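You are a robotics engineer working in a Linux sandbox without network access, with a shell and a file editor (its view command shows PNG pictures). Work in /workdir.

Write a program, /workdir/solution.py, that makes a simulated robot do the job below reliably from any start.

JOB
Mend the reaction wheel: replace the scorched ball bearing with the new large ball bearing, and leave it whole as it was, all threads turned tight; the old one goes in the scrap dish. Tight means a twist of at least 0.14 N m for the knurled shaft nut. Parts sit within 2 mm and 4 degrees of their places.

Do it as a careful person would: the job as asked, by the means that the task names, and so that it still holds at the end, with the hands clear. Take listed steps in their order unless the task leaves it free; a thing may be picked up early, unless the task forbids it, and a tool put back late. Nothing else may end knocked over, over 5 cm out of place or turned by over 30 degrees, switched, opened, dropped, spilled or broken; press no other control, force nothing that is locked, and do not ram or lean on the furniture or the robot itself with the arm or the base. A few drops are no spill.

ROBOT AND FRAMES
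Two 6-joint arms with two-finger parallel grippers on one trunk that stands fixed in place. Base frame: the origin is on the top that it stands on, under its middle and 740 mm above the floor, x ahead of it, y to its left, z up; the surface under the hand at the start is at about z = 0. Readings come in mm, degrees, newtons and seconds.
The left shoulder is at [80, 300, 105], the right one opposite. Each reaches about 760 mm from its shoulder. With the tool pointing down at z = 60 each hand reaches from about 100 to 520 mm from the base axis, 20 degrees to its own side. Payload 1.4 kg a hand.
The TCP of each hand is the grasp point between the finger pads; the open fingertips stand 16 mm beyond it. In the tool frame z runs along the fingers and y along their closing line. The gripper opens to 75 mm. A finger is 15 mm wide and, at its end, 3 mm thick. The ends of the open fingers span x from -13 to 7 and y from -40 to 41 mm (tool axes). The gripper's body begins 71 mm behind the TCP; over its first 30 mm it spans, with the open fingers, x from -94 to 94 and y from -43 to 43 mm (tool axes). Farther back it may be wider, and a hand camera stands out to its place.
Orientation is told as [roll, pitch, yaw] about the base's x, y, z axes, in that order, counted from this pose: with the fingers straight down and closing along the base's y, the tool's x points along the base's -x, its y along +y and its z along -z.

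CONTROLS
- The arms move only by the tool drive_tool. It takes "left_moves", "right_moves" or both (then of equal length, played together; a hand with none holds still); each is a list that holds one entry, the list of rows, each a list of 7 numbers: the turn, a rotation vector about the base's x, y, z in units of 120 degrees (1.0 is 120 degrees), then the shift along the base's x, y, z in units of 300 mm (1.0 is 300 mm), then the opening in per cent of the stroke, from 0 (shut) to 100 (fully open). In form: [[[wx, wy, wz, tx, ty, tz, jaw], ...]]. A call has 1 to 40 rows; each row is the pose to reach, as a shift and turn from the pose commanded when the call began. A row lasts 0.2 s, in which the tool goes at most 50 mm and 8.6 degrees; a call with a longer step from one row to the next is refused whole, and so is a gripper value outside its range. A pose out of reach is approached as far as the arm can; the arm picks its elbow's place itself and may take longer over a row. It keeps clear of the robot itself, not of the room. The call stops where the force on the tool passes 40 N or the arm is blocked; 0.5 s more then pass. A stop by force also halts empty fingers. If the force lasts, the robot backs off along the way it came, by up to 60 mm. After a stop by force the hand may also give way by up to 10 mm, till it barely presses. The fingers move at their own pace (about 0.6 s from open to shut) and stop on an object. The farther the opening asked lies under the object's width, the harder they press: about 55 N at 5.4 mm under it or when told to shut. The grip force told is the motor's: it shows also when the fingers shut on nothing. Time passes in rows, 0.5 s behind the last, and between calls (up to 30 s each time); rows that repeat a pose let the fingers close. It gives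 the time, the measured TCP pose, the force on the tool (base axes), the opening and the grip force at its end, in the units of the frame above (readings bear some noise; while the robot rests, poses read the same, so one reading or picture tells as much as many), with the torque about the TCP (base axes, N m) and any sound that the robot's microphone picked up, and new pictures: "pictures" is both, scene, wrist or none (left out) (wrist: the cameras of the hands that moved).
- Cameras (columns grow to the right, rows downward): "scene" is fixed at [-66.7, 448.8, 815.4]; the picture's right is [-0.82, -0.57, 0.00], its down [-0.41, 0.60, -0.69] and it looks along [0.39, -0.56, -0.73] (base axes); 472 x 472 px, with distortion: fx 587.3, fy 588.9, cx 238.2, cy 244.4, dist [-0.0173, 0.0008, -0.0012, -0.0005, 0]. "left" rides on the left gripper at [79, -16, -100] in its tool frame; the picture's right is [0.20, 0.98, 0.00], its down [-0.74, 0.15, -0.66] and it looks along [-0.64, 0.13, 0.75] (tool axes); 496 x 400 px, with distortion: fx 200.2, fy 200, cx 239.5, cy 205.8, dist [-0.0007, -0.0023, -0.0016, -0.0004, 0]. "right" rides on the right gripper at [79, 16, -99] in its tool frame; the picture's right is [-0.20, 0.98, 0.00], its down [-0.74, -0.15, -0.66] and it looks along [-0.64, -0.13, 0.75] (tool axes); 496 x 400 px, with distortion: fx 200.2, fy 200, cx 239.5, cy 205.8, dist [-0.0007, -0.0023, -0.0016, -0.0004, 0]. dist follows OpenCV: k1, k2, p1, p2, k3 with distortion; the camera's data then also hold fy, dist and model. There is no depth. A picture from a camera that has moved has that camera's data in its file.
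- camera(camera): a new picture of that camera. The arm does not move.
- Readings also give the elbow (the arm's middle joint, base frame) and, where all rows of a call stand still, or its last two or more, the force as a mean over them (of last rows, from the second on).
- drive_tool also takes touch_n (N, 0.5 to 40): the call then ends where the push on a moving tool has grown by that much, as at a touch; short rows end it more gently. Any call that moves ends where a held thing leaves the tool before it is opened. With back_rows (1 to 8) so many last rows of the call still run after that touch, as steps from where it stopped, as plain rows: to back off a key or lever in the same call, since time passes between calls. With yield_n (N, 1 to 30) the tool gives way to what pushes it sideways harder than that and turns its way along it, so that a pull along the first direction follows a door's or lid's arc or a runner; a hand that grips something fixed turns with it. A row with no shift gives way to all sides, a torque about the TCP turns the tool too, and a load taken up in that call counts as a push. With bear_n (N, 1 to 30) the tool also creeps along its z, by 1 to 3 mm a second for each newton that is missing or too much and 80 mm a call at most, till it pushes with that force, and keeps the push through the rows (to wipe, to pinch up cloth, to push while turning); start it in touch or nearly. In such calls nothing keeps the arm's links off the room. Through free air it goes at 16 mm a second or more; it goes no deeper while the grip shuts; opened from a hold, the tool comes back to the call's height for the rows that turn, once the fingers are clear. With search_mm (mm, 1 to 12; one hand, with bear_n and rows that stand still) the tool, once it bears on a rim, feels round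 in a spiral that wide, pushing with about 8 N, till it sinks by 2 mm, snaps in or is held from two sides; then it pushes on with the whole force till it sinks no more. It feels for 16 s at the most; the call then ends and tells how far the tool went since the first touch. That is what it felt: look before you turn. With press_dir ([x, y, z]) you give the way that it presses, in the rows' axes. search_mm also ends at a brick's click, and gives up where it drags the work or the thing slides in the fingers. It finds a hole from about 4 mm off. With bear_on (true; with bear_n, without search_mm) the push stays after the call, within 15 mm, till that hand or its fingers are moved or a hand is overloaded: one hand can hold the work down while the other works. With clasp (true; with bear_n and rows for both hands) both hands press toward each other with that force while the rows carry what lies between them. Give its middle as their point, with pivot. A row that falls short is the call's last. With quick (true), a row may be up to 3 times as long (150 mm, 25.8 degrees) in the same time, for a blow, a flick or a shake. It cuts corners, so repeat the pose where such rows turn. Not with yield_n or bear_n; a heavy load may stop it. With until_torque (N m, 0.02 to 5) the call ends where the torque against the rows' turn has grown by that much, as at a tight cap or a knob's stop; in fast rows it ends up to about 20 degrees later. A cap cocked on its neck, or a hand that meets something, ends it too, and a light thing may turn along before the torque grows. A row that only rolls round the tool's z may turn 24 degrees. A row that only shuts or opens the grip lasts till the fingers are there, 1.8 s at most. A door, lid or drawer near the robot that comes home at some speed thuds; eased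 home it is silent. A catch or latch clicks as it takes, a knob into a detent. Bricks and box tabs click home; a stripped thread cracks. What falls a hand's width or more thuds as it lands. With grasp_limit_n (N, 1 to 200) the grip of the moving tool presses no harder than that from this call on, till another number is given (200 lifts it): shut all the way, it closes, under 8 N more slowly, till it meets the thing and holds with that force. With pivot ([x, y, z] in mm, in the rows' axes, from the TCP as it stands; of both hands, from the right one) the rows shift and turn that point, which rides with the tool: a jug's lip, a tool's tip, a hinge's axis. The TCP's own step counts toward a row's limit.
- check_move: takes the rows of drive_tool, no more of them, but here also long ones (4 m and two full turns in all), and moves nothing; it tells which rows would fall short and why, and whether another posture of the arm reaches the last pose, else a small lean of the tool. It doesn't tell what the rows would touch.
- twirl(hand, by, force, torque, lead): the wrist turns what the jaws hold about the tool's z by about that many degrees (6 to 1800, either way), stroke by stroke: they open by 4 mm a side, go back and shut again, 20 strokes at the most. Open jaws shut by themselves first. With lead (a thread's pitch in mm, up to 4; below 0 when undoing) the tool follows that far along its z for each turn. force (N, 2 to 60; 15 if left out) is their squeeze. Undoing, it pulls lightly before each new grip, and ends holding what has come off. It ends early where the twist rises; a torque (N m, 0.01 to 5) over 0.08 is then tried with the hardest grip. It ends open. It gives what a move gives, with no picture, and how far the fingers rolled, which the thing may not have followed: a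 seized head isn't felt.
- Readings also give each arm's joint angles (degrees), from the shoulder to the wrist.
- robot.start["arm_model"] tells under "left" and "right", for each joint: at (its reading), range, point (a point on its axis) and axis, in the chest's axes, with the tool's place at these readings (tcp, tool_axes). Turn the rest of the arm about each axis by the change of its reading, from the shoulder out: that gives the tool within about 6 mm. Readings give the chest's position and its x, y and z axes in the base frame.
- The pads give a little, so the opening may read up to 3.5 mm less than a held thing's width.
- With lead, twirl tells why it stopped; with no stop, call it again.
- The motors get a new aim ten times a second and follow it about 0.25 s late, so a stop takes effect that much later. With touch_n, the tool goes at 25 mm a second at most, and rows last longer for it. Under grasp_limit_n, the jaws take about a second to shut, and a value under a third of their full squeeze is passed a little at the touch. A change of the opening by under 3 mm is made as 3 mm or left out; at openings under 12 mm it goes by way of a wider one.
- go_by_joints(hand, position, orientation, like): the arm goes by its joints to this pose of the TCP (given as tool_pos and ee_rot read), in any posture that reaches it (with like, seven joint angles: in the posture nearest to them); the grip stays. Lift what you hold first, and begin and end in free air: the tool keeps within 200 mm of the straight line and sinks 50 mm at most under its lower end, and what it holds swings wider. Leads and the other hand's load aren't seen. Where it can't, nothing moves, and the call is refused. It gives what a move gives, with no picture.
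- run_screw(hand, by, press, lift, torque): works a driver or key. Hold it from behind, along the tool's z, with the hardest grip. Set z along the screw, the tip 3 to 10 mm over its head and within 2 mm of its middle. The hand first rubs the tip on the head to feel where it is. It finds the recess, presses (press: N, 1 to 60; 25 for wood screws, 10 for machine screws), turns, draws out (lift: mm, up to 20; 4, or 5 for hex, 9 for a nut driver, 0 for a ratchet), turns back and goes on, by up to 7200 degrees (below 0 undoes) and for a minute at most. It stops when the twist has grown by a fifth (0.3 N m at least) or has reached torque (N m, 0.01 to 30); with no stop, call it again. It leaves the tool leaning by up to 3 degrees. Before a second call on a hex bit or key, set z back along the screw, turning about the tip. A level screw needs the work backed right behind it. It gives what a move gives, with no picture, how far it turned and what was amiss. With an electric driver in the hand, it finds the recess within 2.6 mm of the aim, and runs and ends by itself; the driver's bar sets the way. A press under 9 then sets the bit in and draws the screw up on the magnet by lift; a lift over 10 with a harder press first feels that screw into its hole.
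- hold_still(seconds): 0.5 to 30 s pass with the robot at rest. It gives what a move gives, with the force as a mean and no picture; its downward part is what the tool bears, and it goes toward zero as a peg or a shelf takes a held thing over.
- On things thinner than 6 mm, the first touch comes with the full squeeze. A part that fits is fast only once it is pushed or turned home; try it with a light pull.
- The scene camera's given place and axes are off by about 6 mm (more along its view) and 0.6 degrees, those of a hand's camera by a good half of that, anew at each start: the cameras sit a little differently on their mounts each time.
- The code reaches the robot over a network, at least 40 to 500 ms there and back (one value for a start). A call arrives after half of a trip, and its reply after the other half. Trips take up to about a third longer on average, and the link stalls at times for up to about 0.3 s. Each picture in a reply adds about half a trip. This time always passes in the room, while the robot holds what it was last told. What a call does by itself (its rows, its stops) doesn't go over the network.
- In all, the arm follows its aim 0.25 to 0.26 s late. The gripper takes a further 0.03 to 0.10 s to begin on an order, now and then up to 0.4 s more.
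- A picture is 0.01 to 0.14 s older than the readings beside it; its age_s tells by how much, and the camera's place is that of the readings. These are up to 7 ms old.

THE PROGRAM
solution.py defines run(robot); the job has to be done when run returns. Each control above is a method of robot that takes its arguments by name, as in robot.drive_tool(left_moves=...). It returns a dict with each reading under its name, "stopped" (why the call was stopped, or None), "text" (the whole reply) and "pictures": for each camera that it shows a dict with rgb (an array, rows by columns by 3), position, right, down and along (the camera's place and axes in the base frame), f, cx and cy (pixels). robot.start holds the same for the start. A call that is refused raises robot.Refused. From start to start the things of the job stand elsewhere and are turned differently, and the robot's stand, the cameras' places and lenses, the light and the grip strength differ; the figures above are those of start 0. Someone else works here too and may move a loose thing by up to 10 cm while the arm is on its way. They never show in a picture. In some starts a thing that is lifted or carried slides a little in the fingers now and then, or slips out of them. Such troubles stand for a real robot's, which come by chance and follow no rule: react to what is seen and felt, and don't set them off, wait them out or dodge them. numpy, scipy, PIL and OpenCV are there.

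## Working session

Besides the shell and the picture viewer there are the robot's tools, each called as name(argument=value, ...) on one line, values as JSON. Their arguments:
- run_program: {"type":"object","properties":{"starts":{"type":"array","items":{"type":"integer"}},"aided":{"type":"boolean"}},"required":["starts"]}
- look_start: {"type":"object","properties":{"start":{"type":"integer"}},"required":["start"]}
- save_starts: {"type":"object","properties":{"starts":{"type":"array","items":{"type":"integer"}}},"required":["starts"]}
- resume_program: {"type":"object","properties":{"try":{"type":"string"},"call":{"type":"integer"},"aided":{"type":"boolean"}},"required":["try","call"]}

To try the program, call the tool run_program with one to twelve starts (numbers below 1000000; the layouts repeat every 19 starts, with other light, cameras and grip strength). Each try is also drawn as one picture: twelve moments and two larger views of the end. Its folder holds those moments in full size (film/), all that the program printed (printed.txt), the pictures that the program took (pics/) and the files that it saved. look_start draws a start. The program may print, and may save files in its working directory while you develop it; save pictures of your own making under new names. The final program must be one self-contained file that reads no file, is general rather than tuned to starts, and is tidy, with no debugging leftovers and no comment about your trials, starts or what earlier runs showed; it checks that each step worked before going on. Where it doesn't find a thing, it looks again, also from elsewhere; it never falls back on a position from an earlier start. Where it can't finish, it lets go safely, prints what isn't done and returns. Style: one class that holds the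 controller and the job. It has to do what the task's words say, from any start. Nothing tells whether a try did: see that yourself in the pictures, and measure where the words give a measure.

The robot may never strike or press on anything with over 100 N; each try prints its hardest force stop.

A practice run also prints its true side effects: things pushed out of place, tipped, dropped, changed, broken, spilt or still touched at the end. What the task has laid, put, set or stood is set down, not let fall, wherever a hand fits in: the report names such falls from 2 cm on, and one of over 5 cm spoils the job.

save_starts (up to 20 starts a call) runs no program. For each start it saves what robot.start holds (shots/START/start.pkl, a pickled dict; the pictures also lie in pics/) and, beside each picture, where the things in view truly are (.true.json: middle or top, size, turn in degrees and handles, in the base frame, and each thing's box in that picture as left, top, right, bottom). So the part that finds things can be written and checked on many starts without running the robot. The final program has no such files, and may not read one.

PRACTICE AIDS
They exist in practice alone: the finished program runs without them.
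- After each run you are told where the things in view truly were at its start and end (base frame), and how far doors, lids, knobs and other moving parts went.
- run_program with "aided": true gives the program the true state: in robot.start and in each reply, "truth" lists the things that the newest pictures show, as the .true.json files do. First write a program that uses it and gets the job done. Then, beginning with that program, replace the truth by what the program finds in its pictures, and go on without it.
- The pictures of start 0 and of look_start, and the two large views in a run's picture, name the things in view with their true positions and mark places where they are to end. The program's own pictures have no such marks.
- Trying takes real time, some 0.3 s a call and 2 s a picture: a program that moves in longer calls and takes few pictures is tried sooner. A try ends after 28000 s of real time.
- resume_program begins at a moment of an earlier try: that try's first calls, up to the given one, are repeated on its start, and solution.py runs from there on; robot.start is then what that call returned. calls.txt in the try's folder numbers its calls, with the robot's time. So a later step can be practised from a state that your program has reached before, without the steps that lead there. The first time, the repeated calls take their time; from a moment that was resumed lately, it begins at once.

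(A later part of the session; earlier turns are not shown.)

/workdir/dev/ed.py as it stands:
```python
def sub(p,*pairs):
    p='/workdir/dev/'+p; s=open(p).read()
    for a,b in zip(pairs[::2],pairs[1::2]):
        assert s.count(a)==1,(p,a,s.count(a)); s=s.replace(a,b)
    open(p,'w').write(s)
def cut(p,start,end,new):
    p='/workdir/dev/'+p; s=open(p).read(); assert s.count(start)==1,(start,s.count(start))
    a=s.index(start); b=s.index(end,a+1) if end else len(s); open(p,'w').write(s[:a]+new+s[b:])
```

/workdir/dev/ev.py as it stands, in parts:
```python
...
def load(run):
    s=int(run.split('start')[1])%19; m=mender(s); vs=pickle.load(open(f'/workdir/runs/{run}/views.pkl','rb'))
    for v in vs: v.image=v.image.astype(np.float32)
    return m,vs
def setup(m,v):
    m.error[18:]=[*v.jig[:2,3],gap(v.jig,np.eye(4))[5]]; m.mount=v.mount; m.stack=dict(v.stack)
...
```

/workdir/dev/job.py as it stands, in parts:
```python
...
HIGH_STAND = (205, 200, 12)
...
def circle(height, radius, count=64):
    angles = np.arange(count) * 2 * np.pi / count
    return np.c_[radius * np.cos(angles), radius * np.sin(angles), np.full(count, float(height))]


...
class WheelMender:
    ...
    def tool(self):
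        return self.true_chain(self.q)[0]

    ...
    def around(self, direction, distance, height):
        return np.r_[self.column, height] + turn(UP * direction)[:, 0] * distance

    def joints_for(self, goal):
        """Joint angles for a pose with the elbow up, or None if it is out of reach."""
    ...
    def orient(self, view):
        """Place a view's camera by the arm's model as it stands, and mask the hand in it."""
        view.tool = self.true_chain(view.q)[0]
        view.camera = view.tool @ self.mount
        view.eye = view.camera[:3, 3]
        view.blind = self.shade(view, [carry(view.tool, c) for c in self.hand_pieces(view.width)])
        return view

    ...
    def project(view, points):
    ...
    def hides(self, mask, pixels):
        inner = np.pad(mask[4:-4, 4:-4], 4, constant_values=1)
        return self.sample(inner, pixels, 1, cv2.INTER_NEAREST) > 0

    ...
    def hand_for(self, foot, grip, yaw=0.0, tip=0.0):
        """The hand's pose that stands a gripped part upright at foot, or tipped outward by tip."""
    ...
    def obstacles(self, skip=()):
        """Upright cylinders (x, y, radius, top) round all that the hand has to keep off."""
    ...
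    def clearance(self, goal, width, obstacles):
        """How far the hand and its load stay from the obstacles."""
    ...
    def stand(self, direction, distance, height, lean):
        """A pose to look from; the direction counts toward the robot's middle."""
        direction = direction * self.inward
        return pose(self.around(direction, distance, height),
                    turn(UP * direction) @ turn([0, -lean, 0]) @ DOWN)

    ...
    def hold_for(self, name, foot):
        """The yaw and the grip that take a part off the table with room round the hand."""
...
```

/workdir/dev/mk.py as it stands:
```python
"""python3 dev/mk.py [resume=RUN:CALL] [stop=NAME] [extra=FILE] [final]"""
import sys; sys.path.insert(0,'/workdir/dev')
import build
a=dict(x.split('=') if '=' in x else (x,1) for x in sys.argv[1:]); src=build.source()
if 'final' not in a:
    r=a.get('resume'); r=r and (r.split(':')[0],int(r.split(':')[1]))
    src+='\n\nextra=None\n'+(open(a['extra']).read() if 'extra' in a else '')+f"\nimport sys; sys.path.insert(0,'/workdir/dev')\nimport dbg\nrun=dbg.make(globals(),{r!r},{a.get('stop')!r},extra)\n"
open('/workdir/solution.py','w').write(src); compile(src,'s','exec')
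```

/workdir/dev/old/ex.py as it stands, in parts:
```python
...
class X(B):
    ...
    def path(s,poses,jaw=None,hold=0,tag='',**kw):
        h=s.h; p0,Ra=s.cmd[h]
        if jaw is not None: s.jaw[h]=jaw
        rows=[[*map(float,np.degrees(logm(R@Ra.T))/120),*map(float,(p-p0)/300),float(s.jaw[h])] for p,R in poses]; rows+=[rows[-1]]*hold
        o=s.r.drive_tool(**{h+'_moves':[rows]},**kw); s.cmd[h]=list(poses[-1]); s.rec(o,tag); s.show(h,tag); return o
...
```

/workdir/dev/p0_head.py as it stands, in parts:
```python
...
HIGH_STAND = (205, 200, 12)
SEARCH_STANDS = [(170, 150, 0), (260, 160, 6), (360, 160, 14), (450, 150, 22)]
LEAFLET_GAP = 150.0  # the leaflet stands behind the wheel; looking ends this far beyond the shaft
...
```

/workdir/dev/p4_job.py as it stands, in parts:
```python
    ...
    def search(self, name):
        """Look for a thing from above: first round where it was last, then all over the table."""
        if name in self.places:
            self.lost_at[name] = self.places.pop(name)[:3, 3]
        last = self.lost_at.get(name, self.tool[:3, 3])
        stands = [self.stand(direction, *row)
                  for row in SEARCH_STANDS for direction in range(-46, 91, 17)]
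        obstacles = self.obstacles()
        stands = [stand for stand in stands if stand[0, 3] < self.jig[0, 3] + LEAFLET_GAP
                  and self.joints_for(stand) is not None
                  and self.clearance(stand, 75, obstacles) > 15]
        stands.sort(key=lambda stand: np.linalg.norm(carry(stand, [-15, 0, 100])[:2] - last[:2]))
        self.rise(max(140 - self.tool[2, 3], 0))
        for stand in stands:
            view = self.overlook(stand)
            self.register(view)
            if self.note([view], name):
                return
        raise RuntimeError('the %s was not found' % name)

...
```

View /tmp/a.png

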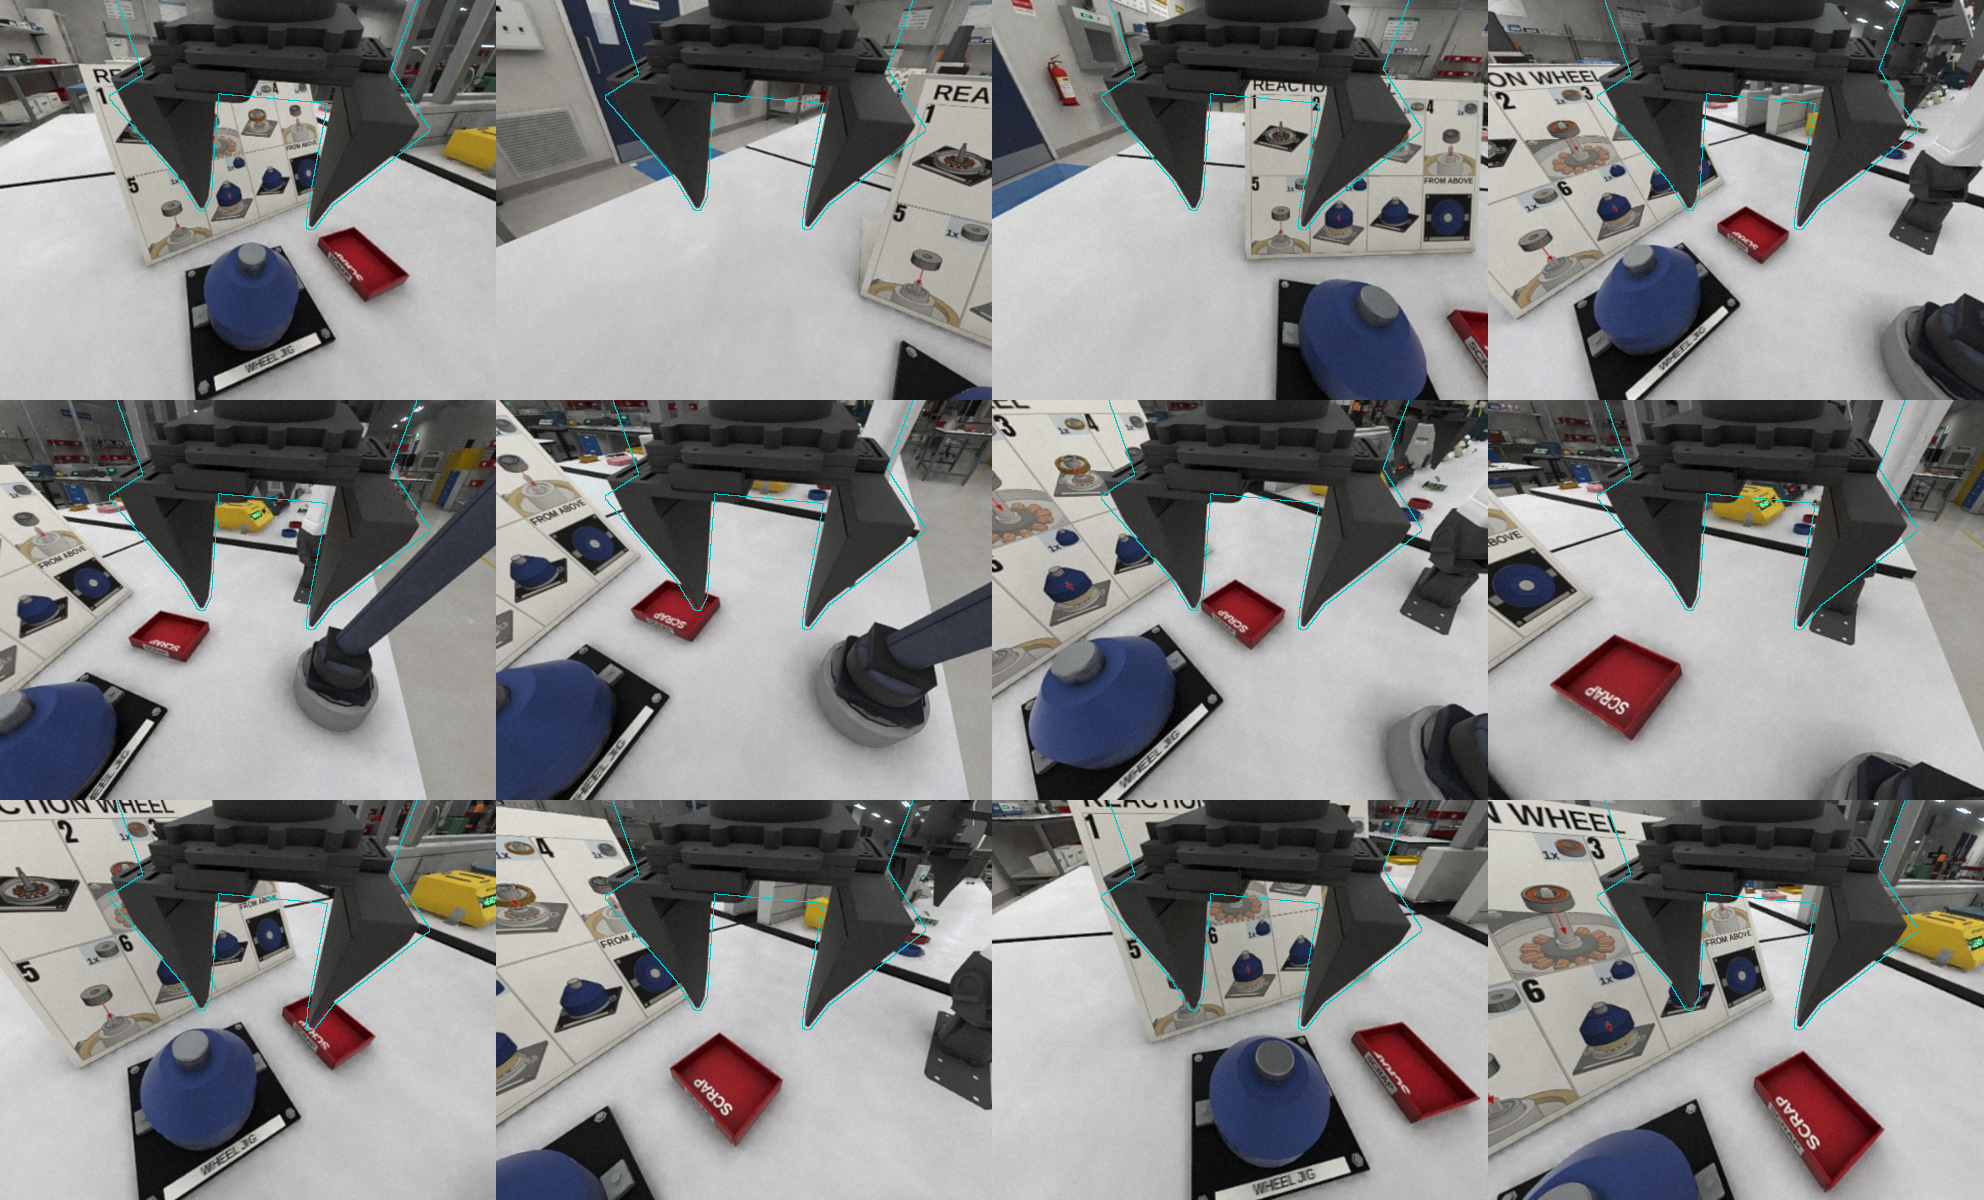

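```bash
cd /workdir; awk '/== tighten the nut/,/== fit the cover/' runs/017_start0/printed.txt | grep -v "reg True" | cut -c1-170 | tail -42; cat > /tmp/e8.py <<'EOF'
import sys; sys.path.insert(0,'/workdir/dev')
from ev import *
m,vs=load('017_start18'); v=vs[3]; setup(m,v)
for row in [(190,130,-10),(195,135,-8),(200,125,-14),(190,140,-6),(260,160,6),(360,160,14),(450,150,22),HIGH_STAND]:
    s=m.stand(56,*row); q=m.joints_for(s); print(row,q,m.clearance(s,75,m.obstacles()))
    if q is None: continue
    v.q=q; m.orient(v); rs=[r for r in range(40,700,5) if not m.hides(v.blind,m.project(v,circle(10,14)+m.around(56,r,0))).any()]
    print('   sees',rs[0],rs[-1], [ (r,[d for d in range(-30,140,2) if not m.hides(v.blind,m.project(v,circle(10,14)+m.around(d,r,0))).any()][::-1][::1000],[d for d in range(-30,140,2) if not m.hides(v.blind,m.project(v,circle(10,14)+m.around(d,r,0))).any()][:1]) for r in (rs[0]+15,rs[0]+60)])
for r in (100,110,123,140,160):
    try:
        y,g=m.hold_for('new bearing',m.around(57,r,0)); print(r,y,np.degrees(np.arccos(-g[2,2])),m.clearance(m.hand_for(m.around(57,r,0),g,y),52,m.obstacles()))
    except Exception as e: print(r,e)
EOF
python3 /tmp/e8.py
```

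```text
 170 jaw 0 -> 26.7 31.8 moved [-0.7 -0.2 0.5 -0.3 -0.5 0.4]
 171 t439 go [1.3 0.4 85.5] miss [-0.5 -1.4 -1.1 0.1 0.5 -0.5] F [0.4 -2.4 0.8] Tz 0.08 w 26.7 {'push': np.float64(-0.0)}
 172 t444 go [-0.5 -0.9 85.1] miss [0.4 -0.3 -0.7 0.0 0.0 -0.2] F [1.7 -0.7 0.2] Tz -0.03 w 43.5 {'jaw': 44}
     nut height 1.11 guess 1.10
 173 jaw 0 -> 26.7 30.6 moved [0.3 -1.2 -0.1 -0.2 -0.2 0.1]
 175 t457 go [1.8 1.0 84.8] miss [-0.4 -0.9 -1.0 -0.2 0.8 -0.6] F [-0.6 -0.7 1.8] Tz 0.01 w 26.7 
 176 t462 go [-0.5 -0.9 84.3] miss [-0.3 -0.4 0.2 -0.0 0.0 0.1] F [1.6 -0.2 0.1] Tz -0.01 w 43.5 {'jaw': 44}
     nut height 0.37 guess 0.35
 177 jaw 0 -> 27.0 33.0 moved [-0.0 -0.2 0.1 0.0 0.0 0.3]
   !! 178 stopped in row 22 (left hand): the torque grew by the amount asked; the commanded pose is now the measured one ['stopped in row 22 (left hand): the torque grew 
 179 t472 go [0.7 0.3 84.1] miss [1.3 1.8 -0.5 0.1 0.6 -130.3] F [0.5 1.4 1.2] Tz -0.06 w 26.2 
 180 t474 go [-0.5 -0.9 84.0] miss [2.4 0.8 0.5 0.1 0.2 -0.5] F [2.7 -1.4 0.9] Tz -0.03 w 44.3 {'jaw': 44}
     nut height -0.17 guess 0.00
 181 t476 go [-0.5 -0.9 83.8] miss [0.2 -0.9 -0.4 0.4 0.0 -0.4] F [-2.4 1.2 -1.4] Tz 0.01 w 44.3 
     nut height 0.21 guess -0.17
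 182 jaw 0 -> 26.7 30.2 moved [0.9 -0.8 1.2 0.1 0.2 0.0]
   !! 183 stopped in row 27 (left hand): the held thing left the tool; the commanded pose is now the measured one ['stopped in row 27 (left hand): the held thing left the
Trying again, as the nut slipped out of the fingers.
== recover: checkpoint 184 t=489 bias [-0.08 0.26 -0.56 0.26 0.24 -0.18] lag [0.33 0.65 0.71 0.39 0.27 0.51] err [0.0 0.1 0.3 2.5 1.1 0.6] jig [260.1 80.9 0.2] {'dish': '
   TRUTH large bal [0 0] z26 tilt1 | wheel cov [19 175] z0 tilt0 | scrap dis [50 -290] z0 tilt0 | flywheel [0 0] z26 tilt1 | small bal [0 0] z54 tilt1 | knurled s [0 0] z
 185 jaw 42 -> 41.9 0.1 moved [-1.6 2.2 0.5 0.5 0.4 0.0]
 186 t493 go [5.1 -18.0 140.0] miss [-1.0 0.7 -0.2 -0.1 -0.0 -0.1] F [-1.8 2.8 -2.4] Tz -0.04 w 41.9 
 187 t495 go [-1.1 1.3 154.9] miss [0.6 -0.9 2.7 -0.7 -0.5 0.6] F [0.1 -1.3 -0.7] Tz -0.02 w 41.9 
     nut height -0.49 guess 2.00
     nut height -0.53 guess 6.00
     shaft height nut -0.49
== recovered: checkpoint 187 t=495 bias [-0.12 0.02 -0.59 0.13 0.19 0.04] lag [0.36 0.79 0.69 0.32 0.25 0.63] err [0.0 0.1 0.3 2.5 1.1 0.6] jig [260.3 81.1 0.2] {'dish': 
   TRUTH large bal [0 0] z26 tilt1 | wheel cov [19 175] z0 tilt0 | scrap dis [50 -290] z0 tilt0 | flywheel [0 0] z26 tilt1 | small bal [0 0] z54 tilt1 | knurled s [0 0] z
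 188 t497 go [-0.7 0.7 105.0] miss [-1.2 1.7 -1.0 -0.1 0.3 -0.3] F [-0.3 -1.0 1.5] Tz -0.05 w 44.8 
 189 t499 go [-0.5 -0.9 84.0] miss [1.5 0.7 -0.2 0.0 0.1 0.4] F [2.7 -0.7 -0.5] Tz -0.03 w 44.8 {'jaw': 44}
     nut height 0.06 guess 0.00
 190 jaw 0 -> 26.5 32.5 moved [0.9 -0.6 -0.1 -0.1 -0.2 0.2]
   !! 191 stopped in row 4 (left hand): the torque grew by the amount asked; the commanded pose is now the measured one ['stopped in row 4 (left hand): the torque grew by
 192 t505 go [0.4 0.2 83.7] miss [-0.6 -0.4 0.6 0.2 -0.6 140.4] F [-0.1 -1.5 0.1] Tz -0.03 w 26.5 
 193 t507 go [-0.5 -0.9 84.0] miss [-0.3 -1.5 0.1 -0.2 -0.4 0.0] F [1.7 -1.7 0.5] Tz -0.01 w 44.6 {'jaw': 44}
     nut height 0.19 guess 0.00
 194 jaw 0 -> 26.5 31.4 moved [0.7 -0.5 0.8 -0.4 -0.5 0.4]
   !! 195 stopped in row 4 (left hand): the torque grew by the amount asked; the commanded pose is now the measured one ['stopped in row 4 (left hand): the torque grew by
 196 t512 go [0.5 0.5 84.8] miss [0.2 1.0 0.3 0.1 -0.6 140.6] F [0.2 0.1 0.1] Tz -0.05 w 26.5 
 197 jaw 44 -> 44.6 0.1 moved [0.0 -0.0 -0.0 -0.0 -0.0 0.0]
 198 t515 go [0.3 -0.5 114.4] miss [-3.4 1.2 -3.7 0.7 0.9 -0.2] F [0.1 -0.4 -0.8] Tz 0.01 w 44.6 
== fit the cover: checkpoint 198 t=515 bias [-0.15 -0.16 -0.27 -0.15 0.13 0.05] lag [0.40 0.73 0.87 0.27 0.28 0.63] err [0.0 0.0 0.3 2.5 1.2 0.6] jig [260.2 80.9 0.2] {'d
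(190, 130, -10) [ 56.     0.67 105.35  83.98  90.    -0.  ] 37.792447436404856Traceback (most recent call last):
  File "/tmp/e8.py", line 8, in <module>
    print('   sees',rs[0],rs[-1], [ (r,[d for d in range(-30,140,2) if not m.hides(v.blind,m.project(v,circle(10,14)+m.around(d,r,0))).any()][::-1][::1000],[d for d in range(-30,140,2) if not m.hides(v.blind,m.project(v,circle(10,14)+m.around(d,r,0))).any()][:1]) for r in (rs[0]+15,rs[0]+60)])
                    ~~^^^
IndexError: list index out of range
```

```bash
cd /workdir; cat > /tmp/e8.py <<'EOF'
import sys; sys.path.insert(0,'/workdir/dev')
from ev import *
m,vs=load('017_start18'); v=vs[3]; setup(m,v)
def ok(d,r): return not m.hides(v.blind,m.project(v,circle(10,14)+m.around(-d,r,0))).any()
for row in [(190,130,-10),(195,135,-8),(200,125,-14),(190,140,-6),(260,160,6),(360,160,14),(450,150,22),HIGH_STAND]:
    s=m.stand(56,*row); q=m.joints_for(s); print(row,q,m.clearance(s,75,m.obstacles()))
    if q is None: continue
    v.q=q; m.orient(v); rs=[r for r in range(40,700,5) if ok(56,r)]
    out=[]
    for r in (rs[0]+15,rs[0]+60,rs[0]+120):
        ds=[d for d in range(-30,140,2) if ok(d,r)]; out.append((r,ds[0]-56,ds[-1]-56))
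    print('   sees',rs[0],rs[-1],out)
for r in (100,110,123,140,160):
    try:
        y,g=m.hold_for('new bearing',m.around(-57,r,0)); print(r,y,np.degrees(np.arccos(-g[2,2])),m.clearance(m.hand_for(m.around(-57,r,0),g,y),52,m.obstacles()))
    except Exception as e: print(r,e)
EOF
python3 /tmp/e8.py
```

```text
(190, 130, -10) [ 56.     0.67 105.35  83.98  90.    -0.  ] 37.792447436404856
   sees 80 455 [(95, -50, 26), (140, -70, 46), (200, -78, 56)]
(195, 135, -8) [ 56.    -0.03 104.27  83.75  90.    -0.  ] 39.59900845510009
   sees 85 490 [(100, -46, 20), (145, -66, 42), (205, -74, 54)]
(200, 125, -14) None 51.23214966793252
(190, 140, -6) [ 56.    -2.87 105.32  83.54  90.    -0.  ] 31.519364194672974
   sees 85 515 [(100, -46, 22), (145, -66, 42), (205, -74, 54)]
(260, 160, 6) [56.    1.93 93.91 78.16 90.   -0.  ] 61.631509514112764
   sees 185 695 [(200, -38, 14), (245, -50, 30), (305, -50, 42)]
(360, 160, 14) [56.   16.87 76.32 72.8  90.   -0.  ] 100.88915931252754
   sees 305 695 [(320, -32, 8), (365, -34, 22), (425, -38, 30)]
(450, 150, 22) [56.   30.81 59.74 67.44 90.   -0.  ] 104.37591707743073
   sees 410 695 [(425, -22, 6), (470, -26, 18), (530, -30, 24)]
(205, 200, 12) [ 56.   -13.2   97.93  83.27  90.    -0.  ] 12.226423662552875
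   sees 150 695 [(165, -38, 14), (210, -58, 34), (270, -60, 44)]
100 60 0.0 -13.028508995148329
110 60 0.0 -4.728474576260027
123 60 0.0 6.741505114618107
140 60 0.0 21.25706999248517
160 60 0.0 20.4
```

```bash
cd /workdir; cat > /tmp/ed1.py <<'EOF'
import sys; sys.path.insert(0,'/workdir/dev')
from ed import *
sub('p0_head.py','[(170, 150, 0), (260','[(190, 135, -8), (260')
sub('p4_job.py',"last = self.lost_at.get(name, self.tool[:3, 3])","last = self.lost_at.get(name, self.column)")
EOF
python3 /tmp/ed1.py; python3 dev/mk.py
```

```text
(no output)
```

run_program(starts=[18,11,8,1,3], aided=true)

```text
start 18: the program ran to its end; ended at 88 s after 29 calls; force stops 0; side effects: none; picture: runs/018_start18/film.png
truly, at the start (base frame, mm): large ball bearing middle [126.0, 196.0, 5.0], turned -130.0 degrees; wheel cover middle [270.0, 180.0, 61.0], turned -90.0 degrees; scrap dish inside top [276.0, -7.0, 4.0], turned 2.0 degrees; leaflet middle [512.0, 130.0, 133.0], turned -78.0 degrees; scrap dish middle [276.0, -7.0, 11.0], turned 2.0 degrees
truly, at the end (base frame, mm): large ball bearing middle [126.0, 196.0, 5.0], turned -130.0 degrees; wheel cover middle [270.0, 180.0, 61.0], turned -90.0 degrees; scrap dish middle [276.0, -7.0, 11.0], turned 2.0 degrees; metal wrist band middle [197.0, -620.0, 30.0], turned -90.0 degrees; wrist band tester test button middle [347.0, -735.0, 83.0], slid to -0.0 (shut 0.0, open 5.0); metal wrist band middle [197.0, -762.0, 30.0], turned -60.0 degrees; leaflet middle [565.0, 159.0, 133.0], turned -82.0 degrees
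truly, parts that move: wrist band tester test button slides from 0 (shut) to 5 (open) mm: -0 at the start, -0 to -0 on the way, -0 at the end
jaw': 75}
     reg False 
 18 t55 go [132.9 78.2 160.0] miss [-0.4 1.3 2.2 0.7 -0.4 0.1] F [2.3 1.0 0.8] Tz -0.04 w 75.0 {'jaw': 75}
     reg True [-0.24 0.79 -0.02 0.11 0.04 -0.08]
 19 t56 go [104.5 -24.0 160.0] miss [2.3 0.6 0.7 0.1 -0.5 0.3] F [-0.6 0.3 -0.8] Tz -0.04 w 75.0 {'jaw': 75}
     reg True [0.56 0.78 0.46 0.09 -0.17 0.18]
     fit new bearing 7 0.12 at [172.37 111.70 1.04] tilt [-0.0 -0.0] moved [-5.8 8.7 1.0 0.0 -0.0] sd [1.74 1.02 2.13 0.30 0.30]
 20 t58 go [47.9 -113.7 160.0] miss [-2.4 -1.2 -1.3 -0.0 0.3 -0.3] F [-1.8 1.2 -1.3] Tz -0.03 w 75.0 {'jaw': 75}
     reg True [0.47 0.52 0.19 0.03 -0.12 -0.11]
     fit new bearing 6 0.43 at [174.47 122.87 -0.31] tilt [0.0 -0.0] moved [-12.4 4.7 -0.3 0.0 0.0] sd [1.86 1.52 1.96 0.30 0.30]
 21 t60 go [-32.2 -182.9 160.0] miss [2.7 -0.5 2.4 -0.4 -0.3 0.2] F [-0.6 2.7 -1.4] Tz -0.03 w 75.0 {'jaw': 75}
     reg True [-0.26 -0.71 -0.19 -0.11 0.09 -0.05]
 22 t61 go [-129.6 -225.9 160.0] miss [1.3 -0.0 -2.2 0.4 0.1 0.2] F [-0.2 1.4 -1.3] Tz 0.01 w 75.0 {'jaw': 75}
     reg False 
 23 t66 go [129.6 185.7 160.0] miss [-1.5 -2.3 3.2 -0.6 -0.6 -0.1] F [0.5 -0.1 -0.4] Tz 0.03 w 75.0 {'jaw': 75}
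     reg False 
     fit new bearing 11 0.18 at [167.77 76.68 0.33] tilt [-0.0 -0.0] moved [-5.8 11.9 0.3 0.0 -0.0] sd [1.39 0.80 2.10 0.30 0.30]
 24 t71 go [-105.8 -312.7 150.0] miss [1.3 -0.4 -4.4 0.9 -0.2 0.2] F [-0.6 3.0 -1.8] Tz 0.00 w 75.0 {'jaw': 75}
     reg False 
 25 t78 go [97.4 435.7 150.0] miss [1.1 -0.2 -2.3 -0.5 -0.3 -0.2] F [-1.6 -2.5 -0.5] Tz 0.01 w 75.0 {'jaw': 75}
     reg False 
 26 t84 go [116.6 -172.1 150.0] miss [1.7 -1.1 3.0 0.2 -0.6 0.2] F [-4.5 3.9 -1.6] Tz -0.08 w 75.0 {'jaw': 75}
     reg False 
 27 t86 go [15.9 -259.0 150.0] miss [3.5 2.0 -1.1 -0.0 -0.3 0.1] F [-0.6 2.4 -2.0] Tz 0.00 w 75.0 {'jaw': 75}
     reg False 
Stopped, as the new bearing was not found. Not done: find the things, take the cover off, take the nut off, take the flywheel off, scrap the old bearing, fit the new bearing, fit the flywheel, fit the small bearing, tighten the nut, fit the cover.
 28 jaw 75 -> 75.0 0.1 moved [-0.1 -0.1 -0.1 -0.0 0.0 -0.0]
 29 t88 go [12.2 -261.0 165.0] miss [0.0 -0.0 -0.9 0.2 0.1 -0.0] F [-0.7 1.9 -1.5] Tz -0.03 w 75.0 
== end: checkpoint 29 t=88 bias [-0.20 0.02 -0.20 0.08 0.04 -0.04] lag [0.37 0.58 0.30 0.15 0.27 0.33] err [-0.6 -0.1 -1.0 -2.7 1.5 -0.4] jig [288.0 185.4 1.7] {'dish': '[9 -186]'}
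   TRUTH large bal [-144 16] z0 tilt0 | wheel cov [0 0] z18 tilt0 | scrap dis [6 -187] z0 tilt0

start 11: the program ran to its end; ended at 476 s after 216 calls; force stops 0; side effects: none; picture: runs/018_start11/film.png
truly, at the start (base frame, mm): large ball bearing middle [73.0, 106.0, 5.0], turned 106.0 degrees; wheel cover middle [270.0, 180.0, 61.0], turned -90.0 degrees; scrap dish inside top [247.0, -61.0, 4.0], turned -8.0 degrees; leaflet middle [555.0, 79.0, 133.0], turned -95.0 degrees; scrap dish middle [247.0, -61.0, 11.0], turned -8.0 degrees
truly, at the end (base frame, mm): wheel cover middle [270.0, 180.0, 61.0], turned -89.0 degrees; scorched ball bearing middle [246.0, -60.0, 9.0], turned -120.0 degrees; scrap dish inside top [247.0, -61.0, 4.0], turned -8.0 degrees; metal wrist band middle [197.0, -620.0, 30.0], turned -90.0 degrees; scrap dish middle [247.0, -61.0, 11.0], turned -8.0 degrees; leaflet middle [555.0, 79.0, 133.0], turned -95.0 degrees; wrist band tester test button middle [347.0, -735.0, 83.0], slid to -0.0 (shut 0.0, open 5.0); metal wrist band middle [197.0, -762.0, 30.0], turned -60.0 degrees
truly, parts that move: wrist band tester test button slides from 0 (shut) to 5 (open) mm: -0 at the start, -0 to -0 on the way, -0 at the end
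ver 49 0.58 at [-0.01 -0.64 29.59] tilt [-0.7 -0.3] moved [1.7 -0.6 -1.9 0.2 -0.6] sd [0.14 0.10 0.17 0.11 0.13]
     fit cover 50 0.60 at [0.22 -0.66 29.40] tilt [-0.9 -0.4] moved [1.0 -0.2 -1.1 0.2 -0.7] sd [0.15 0.10 0.17 0.11 0.13]
 204 t460 go [-2.9 1.4 119.0] miss [0.3 0.2 0.4 -0.1 -0.1 -0.1] F [-1.9 1.1 -2.1] Tz 0.04 w 28.7 
     reg True [0.68 -0.23 0.19 0.11 -0.29 -0.05]
     fit cover 50 0.60 at [0.82 -0.06 29.43] tilt [-0.3 -0.2] moved [0.1 -0.0 -0.3 -0.1 -0.0] sd [0.15 0.09 0.16 0.12 0.14]
     fit cover 52 0.62 at [0.82 -0.04 29.43] tilt [-0.3 -0.2] moved [0.9 -0.5 -1.3 -0.0 -0.0] sd [0.15 0.10 0.17 0.11 0.14]
 205 t462 go [-2.9 1.3 106.4] miss [-1.0 0.9 -2.5 -0.0 0.2 0.2] F [0.7 -0.7 5.0] Tz 0.03 w 28.7 {'push': -0.0}
 206 t463 go [-2.9 1.3 106.4] miss [-0.3 -0.3 -3.1 0.4 0.5 0.1] F [1.7 -2.1 1.2] Tz 0.01 w 28.7 {'push': -0.0}
 207 t464 go [-2.9 1.3 106.4] miss [-0.8 0.5 -2.2 0.4 0.5 0.1] F [0.1 0.8 12.3] Tz -0.03 w 28.7 {'push': -8.7}
   !! 208 None ['heard: snap']
 208 t465 go [-2.9 1.3 106.4] miss [-1.5 1.0 -0.9 0.4 0.4 0.1] F [-0.7 0.0 16.5] Tz -0.05 w 28.7 {'push': -15.4}
 209 t466 go [-2.9 1.3 106.4] miss [-1.6 1.1 -0.7 0.4 0.4 0.1] F [0.4 1.0 24.0] Tz 0.01 w 28.7 {'push': -22.1}
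 210 t468 go [-2.9 1.3 106.4] miss [-1.1 1.2 2.4 0.1 -0.2 -0.0] F [-1.3 0.8 27.0] Tz -0.03 w 28.7 {'push': -28.8}
 211 t469 go [-2.9 1.3 106.4] miss [-0.5 1.1 3.1 0.2 -0.1 0.0] F [0.8 1.0 31.0] Tz -0.05 w 28.7 {'push': -35.5}
 212 t471 go [-2.9 1.3 103.2] miss [-0.6 0.5 -4.7 0.5 0.8 0.0] F [2.6 -0.8 1.7] Tz -0.03 w 28.7 
 213 jaw 42 -> 41.6 0.2 moved [-0.0 0.0 -0.0 0.0 -0.0 0.0]
 214 t474 go [-1.8 1.0 130.6] miss [-3.0 2.0 -1.2 0.4 0.6 -0.0] F [-0.8 -0.5 -1.1] Tz 0.07 w 45.8 
     reg True [-0.80 -0.09 0.28 0.12 0.11 -0.22]
     fit cover 61 0.63 at [0.12 -0.36 17.93] tilt [0.3 -0.2] moved [0.1 -0.4 -0.5 0.2 0.3] sd [0.11 0.10 0.17 0.11 0.11]
     shaft height cover -0.07
The wheel is mended.
 215 jaw 75 -> 74.9 0.1 moved [-0.7 0.4 0.7 0.1 0.1 0.0]
 216 t476 go [-0.3 -0.7 165.0] miss [-0.1 0.0 1.4 -0.3 -0.4 0.1] F [-2.5 0.9 -1.5] Tz -0.02 w 74.9 
== end: checkpoint 216 t=476 bias [0.03 -0.05 0.20 -0.10 0.02 0.07] lag [0.41 0.69 0.54 0.35 0.33 0.55] err [0.1 -0.1 -0.0 -1.8 -2.2 1.6] jig [275.8 174.4 0.1] {'dish': '[-29 -244]', 'old bearing': '[-30 -242]'}
   TRUTH large bal [0 0] z26 tilt1 | wheel cov [0 0] z18 tilt0 | scrap dis [-23 -241] z0 tilt0 | flywheel [0 0] z26 tilt1 | small bal [0 0] z54 tilt1 | knurled s [0 0] z65 tilt0 | scorched  [-24 -240] z4 tilt0

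start 8: the program ran to its end; ended at 501 s after 226 calls; force stops 0; side effects: none; picture: runs/018_start8/film.png
truly, at the start (base frame, mm): large ball bearing middle [361.0, -66.0, 5.0], turned 98.0 degrees; wheel cover middle [270.0, 80.0, 61.0], turned -90.0 degrees; scrap dish inside top [320.0, -210.0, 4.0], turned -90.0 degrees; scrap dish middle [320.0, -210.0, 11.0], turned -90.0 degrees; leaflet middle [539.0, 156.0, 133.0], turned -91.0 degrees
truly, at the end (base frame, mm): wheel cover middle [270.0, 80.0, 61.0], turned -90.0 degrees; scorched ball bearing middle [322.0, -214.0, 9.0], turned -107.0 degrees; leaflet middle [539.0, 156.0, 133.0], turned -91.0 degrees; metal wrist band middle [197.0, -720.0, 30.0], turned -90.0 degrees; scrap dish middle [320.0, -210.0, 11.0], turned -90.0 degrees; wrist band tester test button middle [347.0, -835.0, 83.0], slid to -0.0 (shut 0.0, open 5.0); metal wrist band middle [197.0, -862.0, 30.0], turned -60.0 degrees
truly, parts that move: wrist band tester test button slides from 0 (shut) to 5 (open) mm: -0 at the start, -0 to -0 on the way, -0 at the end
t cover 51 0.61 at [-0.56 -1.29 29.77] tilt [-0.1 0.0] moved [0.1 -0.1 -0.3 0.0 -0.0] sd [0.12 0.10 0.15 0.12 0.11]
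     fit cover 52 0.62 at [-0.57 -1.29 29.75] tilt [-0.1 0.0] moved [0.8 -0.8 -1.3 0.0 -0.0] sd [0.12 0.10 0.15 0.12 0.11]
 214 t484 go [-1.5 1.4 117.1] miss [-0.6 0.3 0.0 0.0 0.1 0.1] F [-0.9 1.1 -2.5] Tz 0.00 w 28.8 
     reg True [-0.08 0.25 -0.18 -0.03 -0.03 0.11]
     fit cover 56 0.67 at [0.81 -0.09 29.69] tilt [-0.2 0.1] moved [0.1 0.0 -0.1 0.0 -0.1] sd [0.11 0.10 0.14 0.11 0.11]
     fit cover 57 0.68 at [0.80 -0.08 29.70] tilt [-0.2 0.1] moved [0.8 -0.7 -1.1 0.0 -0.1] sd [0.11 0.10 0.15 0.11 0.11]
 215 t486 go [-1.5 1.4 104.2] miss [-0.8 0.3 -3.0 0.1 0.3 0.0] F [0.8 -0.5 2.3] Tz 0.04 w 28.8 {'push': -0.0}
 216 t487 go [-1.5 1.4 104.2] miss [-0.6 0.2 -3.0 0.1 0.2 -0.0] F [-0.4 0.8 1.8] Tz -0.05 w 28.8 {'push': -0.0}
 217 t488 go [-1.5 1.4 104.2] miss [-0.9 0.9 -1.3 0.2 0.2 -0.0] F [1.1 -0.7 12.8] Tz 0.02 w 28.8 {'push': -8.7}
   !! 218 None ['heard: snap']
 218 t489 go [-1.5 1.4 104.2] miss [-0.0 0.3 -0.3 0.0 -0.1 -0.0] F [-1.3 1.2 13.5] Tz -0.06 w 28.8 {'push': -15.4}
 219 t491 go [-1.5 1.4 104.2] miss [0.0 0.3 -0.0 0.1 -0.0 -0.0] F [1.8 -0.6 20.8] Tz -0.06 w 28.8 {'push': -22.1}
 220 t492 go [-1.5 1.4 104.2] miss [0.1 0.4 0.7 0.0 -0.1 0.0] F [0.0 2.5 25.9] Tz -0.05 w 28.8 {'push': -28.8}
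 221 t493 go [-1.5 1.4 104.2] miss [0.8 -0.4 4.4 -0.5 -0.6 0.0] F [-0.3 0.6 28.3] Tz -0.14 w 28.8 {'push': -35.5}
 222 t496 go [-1.5 1.4 99.8] miss [0.1 -0.1 -5.8 0.2 0.2 0.0] F [0.3 -2.6 3.1] Tz -0.06 w 28.8 
 223 jaw 42 -> 41.9 0.0 moved [0.0 -0.1 -0.4 -0.0 -0.0 -0.0]
 224 t498 go [-1.4 1.5 130.6] miss [-0.5 0.4 3.8 -0.4 -0.1 -0.1] F [0.1 -0.8 0.8] Tz -0.01 w 45.9 
     reg True [-0.82 0.76 -0.23 0.15 0.08 0.02]
     fit cover 64 0.72 at [0.22 -0.20 18.38] tilt [-0.5 0.6] moved [0.2 -0.2 0.8 -0.6 -0.5] sd [0.11 0.10 0.20 0.12 0.12]
     shaft height cover 0.38
The wheel is mended.
 225 jaw 75 -> 74.9 0.1 moved [0.3 -0.4 -0.2 -0.1 -0.1 -0.0]
 226 t501 go [-1.4 1.5 165.0] miss [-1.2 -0.6 -1.1 0.2 0.0 -0.3] F [-1.8 1.1 -1.0] Tz 0.02 w 74.9 
== end: checkpoint 226 t=501 bias [0.07 0.11 -0.39 0.17 0.21 -0.31] lag [0.37 0.50 0.40 0.18 0.39 0.44] err [-0.0 0.2 -0.2 0.5 -2.0 2.3] jig [267.7 73.7 -0.0] {'dish': '[47 -293]', 'old bearing': '[49 -297]'}
   TRUTH large bal [0 0] z26 tilt0 | wheel cov [0 0] z18 tilt0 | scrap dis [50 -290] z0 tilt0 | flywheel [0 0] z27 tilt0 | small bal [0 0] z54 tilt0 | knurled s [0 0] z65 tilt0 | scorched  [52 -294] z4 tilt0

start 1: the program ran to its end; ended at 459 s after 205 calls; force stops 0; side effects: none; picture: runs/018_start1/film.png
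truly, at the start (base frame, mm): large ball bearing middle [108.0, -43.0, 5.0], turned 98.0 degrees; wheel cover middle [170.0, 80.0, 61.0], turned -90.0 degrees; scrap dish inside top [220.0, -210.0, 4.0], turned -90.0 degrees; scrap dish middle [220.0, -210.0, 11.0], turned -90.0 degrees; leaflet middle [474.0, -15.0, 133.0], turned -78.0 degrees
truly, at the end (base frame, mm): wheel cover middle [170.0, 80.0, 61.0], turned -90.0 degrees; scorched ball bearing middle [220.0, -209.0, 9.0], turned -98.0 degrees; scrap dish inside top [220.0, -210.0, 4.0], turned -90.0 degrees; scrap dish middle [220.0, -210.0, 11.0], turned -90.0 degrees; leaflet middle [474.0, -15.0, 133.0], turned -78.0 degrees; metal wrist band middle [97.0, -720.0, 30.0], turned -90.0 degrees; wrist band tester test button middle [247.0, -835.0, 83.0], slid to -0.0 (shut 0.0, open 5.0)
truly, parts that move: wrist band tester test button slides from 0 (shut) to 5 (open) mm: -0 at the start, -0 to -0 on the way, -0 at the end
     fit cover 47 0.56 at [1.15 -2.10 28.60] tilt [-1.0 0.6] moved [1.6 -1.5 -1.7 -0.4 -0.9] sd [0.11 0.14 0.17 0.16 0.12]
     fit cover 49 0.58 at [1.28 -2.22 28.33] tilt [-1.1 0.6] moved [1.4 -0.7 -0.0 -0.4 -1.1] sd [0.11 0.15 0.17 0.17 0.12]
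 193 t443 go [-0.8 2.4 118.1] miss [-0.1 0.2 -1.1 0.2 -0.0 0.3] F [-1.0 0.8 -3.2] Tz 0.02 w 28.8 
     reg True [0.77 -0.69 -0.17 -0.14 -0.21 -0.28]
     fit cover 47 0.56 at [1.10 -1.70 30.97] tilt [-0.1 0.7] moved [0.0 -0.2 0.0 -0.4 0.0] sd [0.11 0.14 0.16 0.13 0.11]
     fit cover 49 0.58 at [1.11 -1.75 30.96] tilt [-0.2 0.8] moved [0.0 -0.3 -0.0 -0.4 0.0] sd [0.11 0.14 0.16 0.14 0.11]
 194 t445 go [-0.9 2.0 105.1] miss [-0.1 1.4 -3.2 0.3 0.2 0.6] F [1.0 -0.6 5.9] Tz -0.05 w 28.8 {'push': -0.0}
 195 t446 go [-0.9 2.0 105.1] miss [-0.3 1.1 -3.0 0.3 0.2 0.3] F [0.9 -1.3 4.2] Tz -0.05 w 28.8 {'push': -0.0}
 196 t447 go [-0.9 2.0 105.1] miss [-0.1 0.8 -2.1 0.3 0.1 0.3] F [-0.5 -1.7 12.4] Tz -0.02 w 28.8 {'push': -8.7}
   !! 197 None ['heard: snap']
 197 t448 go [-0.9 2.0 105.1] miss [0.2 0.1 -0.6 0.1 0.0 0.3] F [-0.7 -3.2 19.3] Tz -0.05 w 28.8 {'push': -15.4}
 198 t449 go [-0.9 2.0 105.1] miss [0.2 -0.1 -0.1 -0.0 0.0 0.3] F [-2.1 -1.0 22.7] Tz -0.08 w 28.8 {'push': -22.1}
 199 t450 go [-0.9 2.0 105.1] miss [0.8 -1.5 3.5 -0.8 -0.4 0.3] F [-1.6 -1.0 26.8] Tz 0.00 w 28.8 {'push': -28.8}
 200 t451 go [-0.9 2.0 105.1] miss [0.8 -1.5 3.4 -0.8 -0.3 0.3] F [-1.8 -1.4 28.2] Tz -0.03 w 28.8 {'push': -35.5}
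 201 t454 go [-0.9 2.0 101.7] miss [0.0 0.0 -5.3 0.4 0.2 0.1] F [0.0 -0.5 2.1] Tz -0.06 w 28.8 
 202 jaw 42 -> 41.8 0.2 moved [0.0 -0.0 0.0 0.0 0.0 0.0]
 203 t456 go [-0.5 1.2 130.2] miss [0.0 0.1 1.4 0.2 0.0 0.1] F [0.4 0.9 -0.8] Tz -0.01 w 45.8 
     reg True [-0.35 0.89 -0.35 0.14 0.07 0.19]
     fit cover 63 0.70 at [0.16 -0.18 17.52] tilt [-0.1 -0.0] moved [0.2 -0.2 -0.1 0.0 -0.1] sd [0.12 0.12 0.19 0.13 0.14]
     shaft height cover -0.48
The wheel is mended.
 204 jaw 75 -> 74.8 0.1 moved [0.1 -0.1 0.5 0.0 0.0 0.0]
 205 t458 go [-0.8 1.9 165.0] miss [0.0 -0.1 0.7 -0.1 -0.0 -0.0] F [-0.6 1.5 -2.0] Tz 0.01 w 74.8 
== end: checkpoint 205 t=458 bias [0.16 0.24 -0.28 0.25 0.23 0.05] lag [0.40 0.50 0.63 0.40 0.29 0.36] err [0.7 0.3 0.3 2.9 1.7 3.4] jig [156.6 79.5 -0.2] {'dish': '[48 -295]', 'old bearing': '[48 -294]'}
   TRUTH large bal [0 0] z26 tilt0 | wheel cov [0 0] z18 tilt0 | scrap dis [50 -290] z0 tilt0 | flywheel [0 0] z27 tilt0 | small bal [0 0] z54 tilt0 | knurled s [0 0] z65 tilt0 | scorched  [50 -289] z4 tilt0

start 3: the program ran to its end; ended at 346 s after 203 calls; force stops 0; side effects: none; picture: runs/018_start3/film.png
truly, at the start (base frame, mm): large ball bearing middle [280.0, -59.0, 5.0], turned 163.0 degrees; wheel cover middle [270.0, 80.0, 61.0], turned -90.0 degrees; scrap dish inside top [320.0, -210.0, 4.0], turned -90.0 degrees; scrap dish middle [320.0, -210.0, 11.0], turned -90.0 degrees; leaflet middle [489.0, -29.0, 133.0], turned -88.0 degrees
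truly, at the end (base frame, mm): 
truly, parts that move: wrist band tester test button slides from 0 (shut) to 5 (open) mm: -0 at the start, -0 to -0 on the way, -0 at the end
1 0.19 at [-80.33 71.20 7.03] tilt [0.0 -0.0] moved [-11.9 0.0 -1.0 0.0 0.0] sd [0.80 0.23 1.68 0.30 0.30]
     fit nut 16 0.28 at [110.71 -109.91 0.65] tilt [-0.0 0.0] moved [-0.7 2.0 0.6 -0.0 -0.0] sd [2.23 1.24 1.74 0.30 0.30]
     fit nut 13 0.29 at [-235.12 -268.51 -1.01] tilt [-0.0 0.0] moved [-0.1 4.6 -1.0 -0.0 -0.0] sd [0.41 2.50 1.83 0.30 0.30]
     fit nut 18 0.31 at [171.04 -29.46 -1.38] tilt [-0.0 0.0] moved [-4.8 10.4 -1.4 -0.0 -0.0] sd [2.45 0.56 1.60 0.30 0.30]
     fit nut 21 0.36 at [145.54 3.68 -0.74] tilt [-0.0 -0.0] moved [6.1 -0.5 -0.7 0.0 -0.0] sd [2.34 0.36 1.59 0.29 0.30]
     fit nut 11 0.19 at [190.40 37.39 0.33] tilt [-0.0 -0.0] moved [-3.6 0.3 0.3 0.0 -0.0] sd [2.66 0.18 1.64 0.30 0.30]
     fit nut 15 0.26 at [109.44 -11.81 -0.18] tilt [0.0 0.1] moved [1.5 -4.5 -0.2 -0.1 0.0] sd [2.28 0.56 1.81 0.30 0.30]
     fit nut 5 0.09 at [-338.24 -204.16 -1.18] tilt [0.0 -0.0] moved [-3.0 -5.7 -1.2 0.0 0.0] sd [1.12 2.13 1.85 0.30 0.30]
     fit nut 9 0.16 at [-303.32 -187.69 -1.40] tilt [0.0 -0.0] moved [15.7 -7.7 -1.4 0.0 0.0] sd [0.97 2.09 1.94 0.30 0.30]
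     fit nut 8 0.14 at [-294.47 -189.32 -2.16] tilt [-0.0 -0.0] moved [2.2 -8.3 -2.2 0.0 -0.0] sd [0.75 1.95 1.75 0.30 0.30]
     fit nut 8 0.15 at [150.94 75.51 0.69] tilt [0.0 -0.0] moved [3.0 -11.4 0.7 0.0 0.0] sd [2.49 0.22 1.69 0.29 0.29]
     fit nut 11 0.19 at [53.85 48.17 9.37] tilt [0.0 -0.0] moved [-5.0 7.0 1.4 0.0 0.0] sd [2.00 0.26 1.81 0.30 0.30]
     fit nut 9 0.16 at [-255.63 -74.59 0.12] tilt [0.0 -0.0] moved [-15.8 9.3 0.1 0.0 0.0] sd [0.54 1.21 2.29 0.30 0.30]
     fit nut 12 0.21 at [46.77 72.48 7.38] tilt [-0.0 -0.0] moved [-5.3 -5.3 -0.6 0.0 -0.0] sd [1.99 0.27 1.82 0.30 0.29]
     fit nut 7 0.12 at [-81.98 19.56 6.64] tilt [0.0 -0.0] moved [-12.1 -4.0 -1.4 0.0 0.0] sd [0.87 0.29 1.74 0.30 0.30]
Stopped, as a place is out of reach. Not done: tighten the nut, fit the cover.
 202 jaw 75 -> 74.9 0.0 moved [0.0 -0.1 -0.0 -0.0 0.0 -0.0]
 203 t346 go [-146.9 -27.0 165.0] miss [0.2 0.7 0.3 -0.0 0.1 0.2] F [0.0 0.9 -1.0] Tz 0.01 w 74.9 
== end: checkpoint 203 t=346 bias [0.27 0.29 -0.28 -0.16 0.12 0.32] lag [0.58 0.41 0.43 0.38 0.28 0.44] err [-0.9 0.5 -0.4 -1.8 0.7 1.5] jig [283.8 83.4 1.1] {'dish': '[48 -293]', 'cover': '[4 167]', 'old bearing': '[48 -294]'}
   TRUTH large bal [0 0] z26 tilt0 | wheel cov [4 168] z0 tilt0 | scrap dis [50 -290] z0 tilt0 | flywheel [0 0] z27 tilt0 | small bal [0 0] z54 tilt0 | knurled s [-222 44] z3 tilt164 | scorched  [51 -290] z4 tilt0
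```

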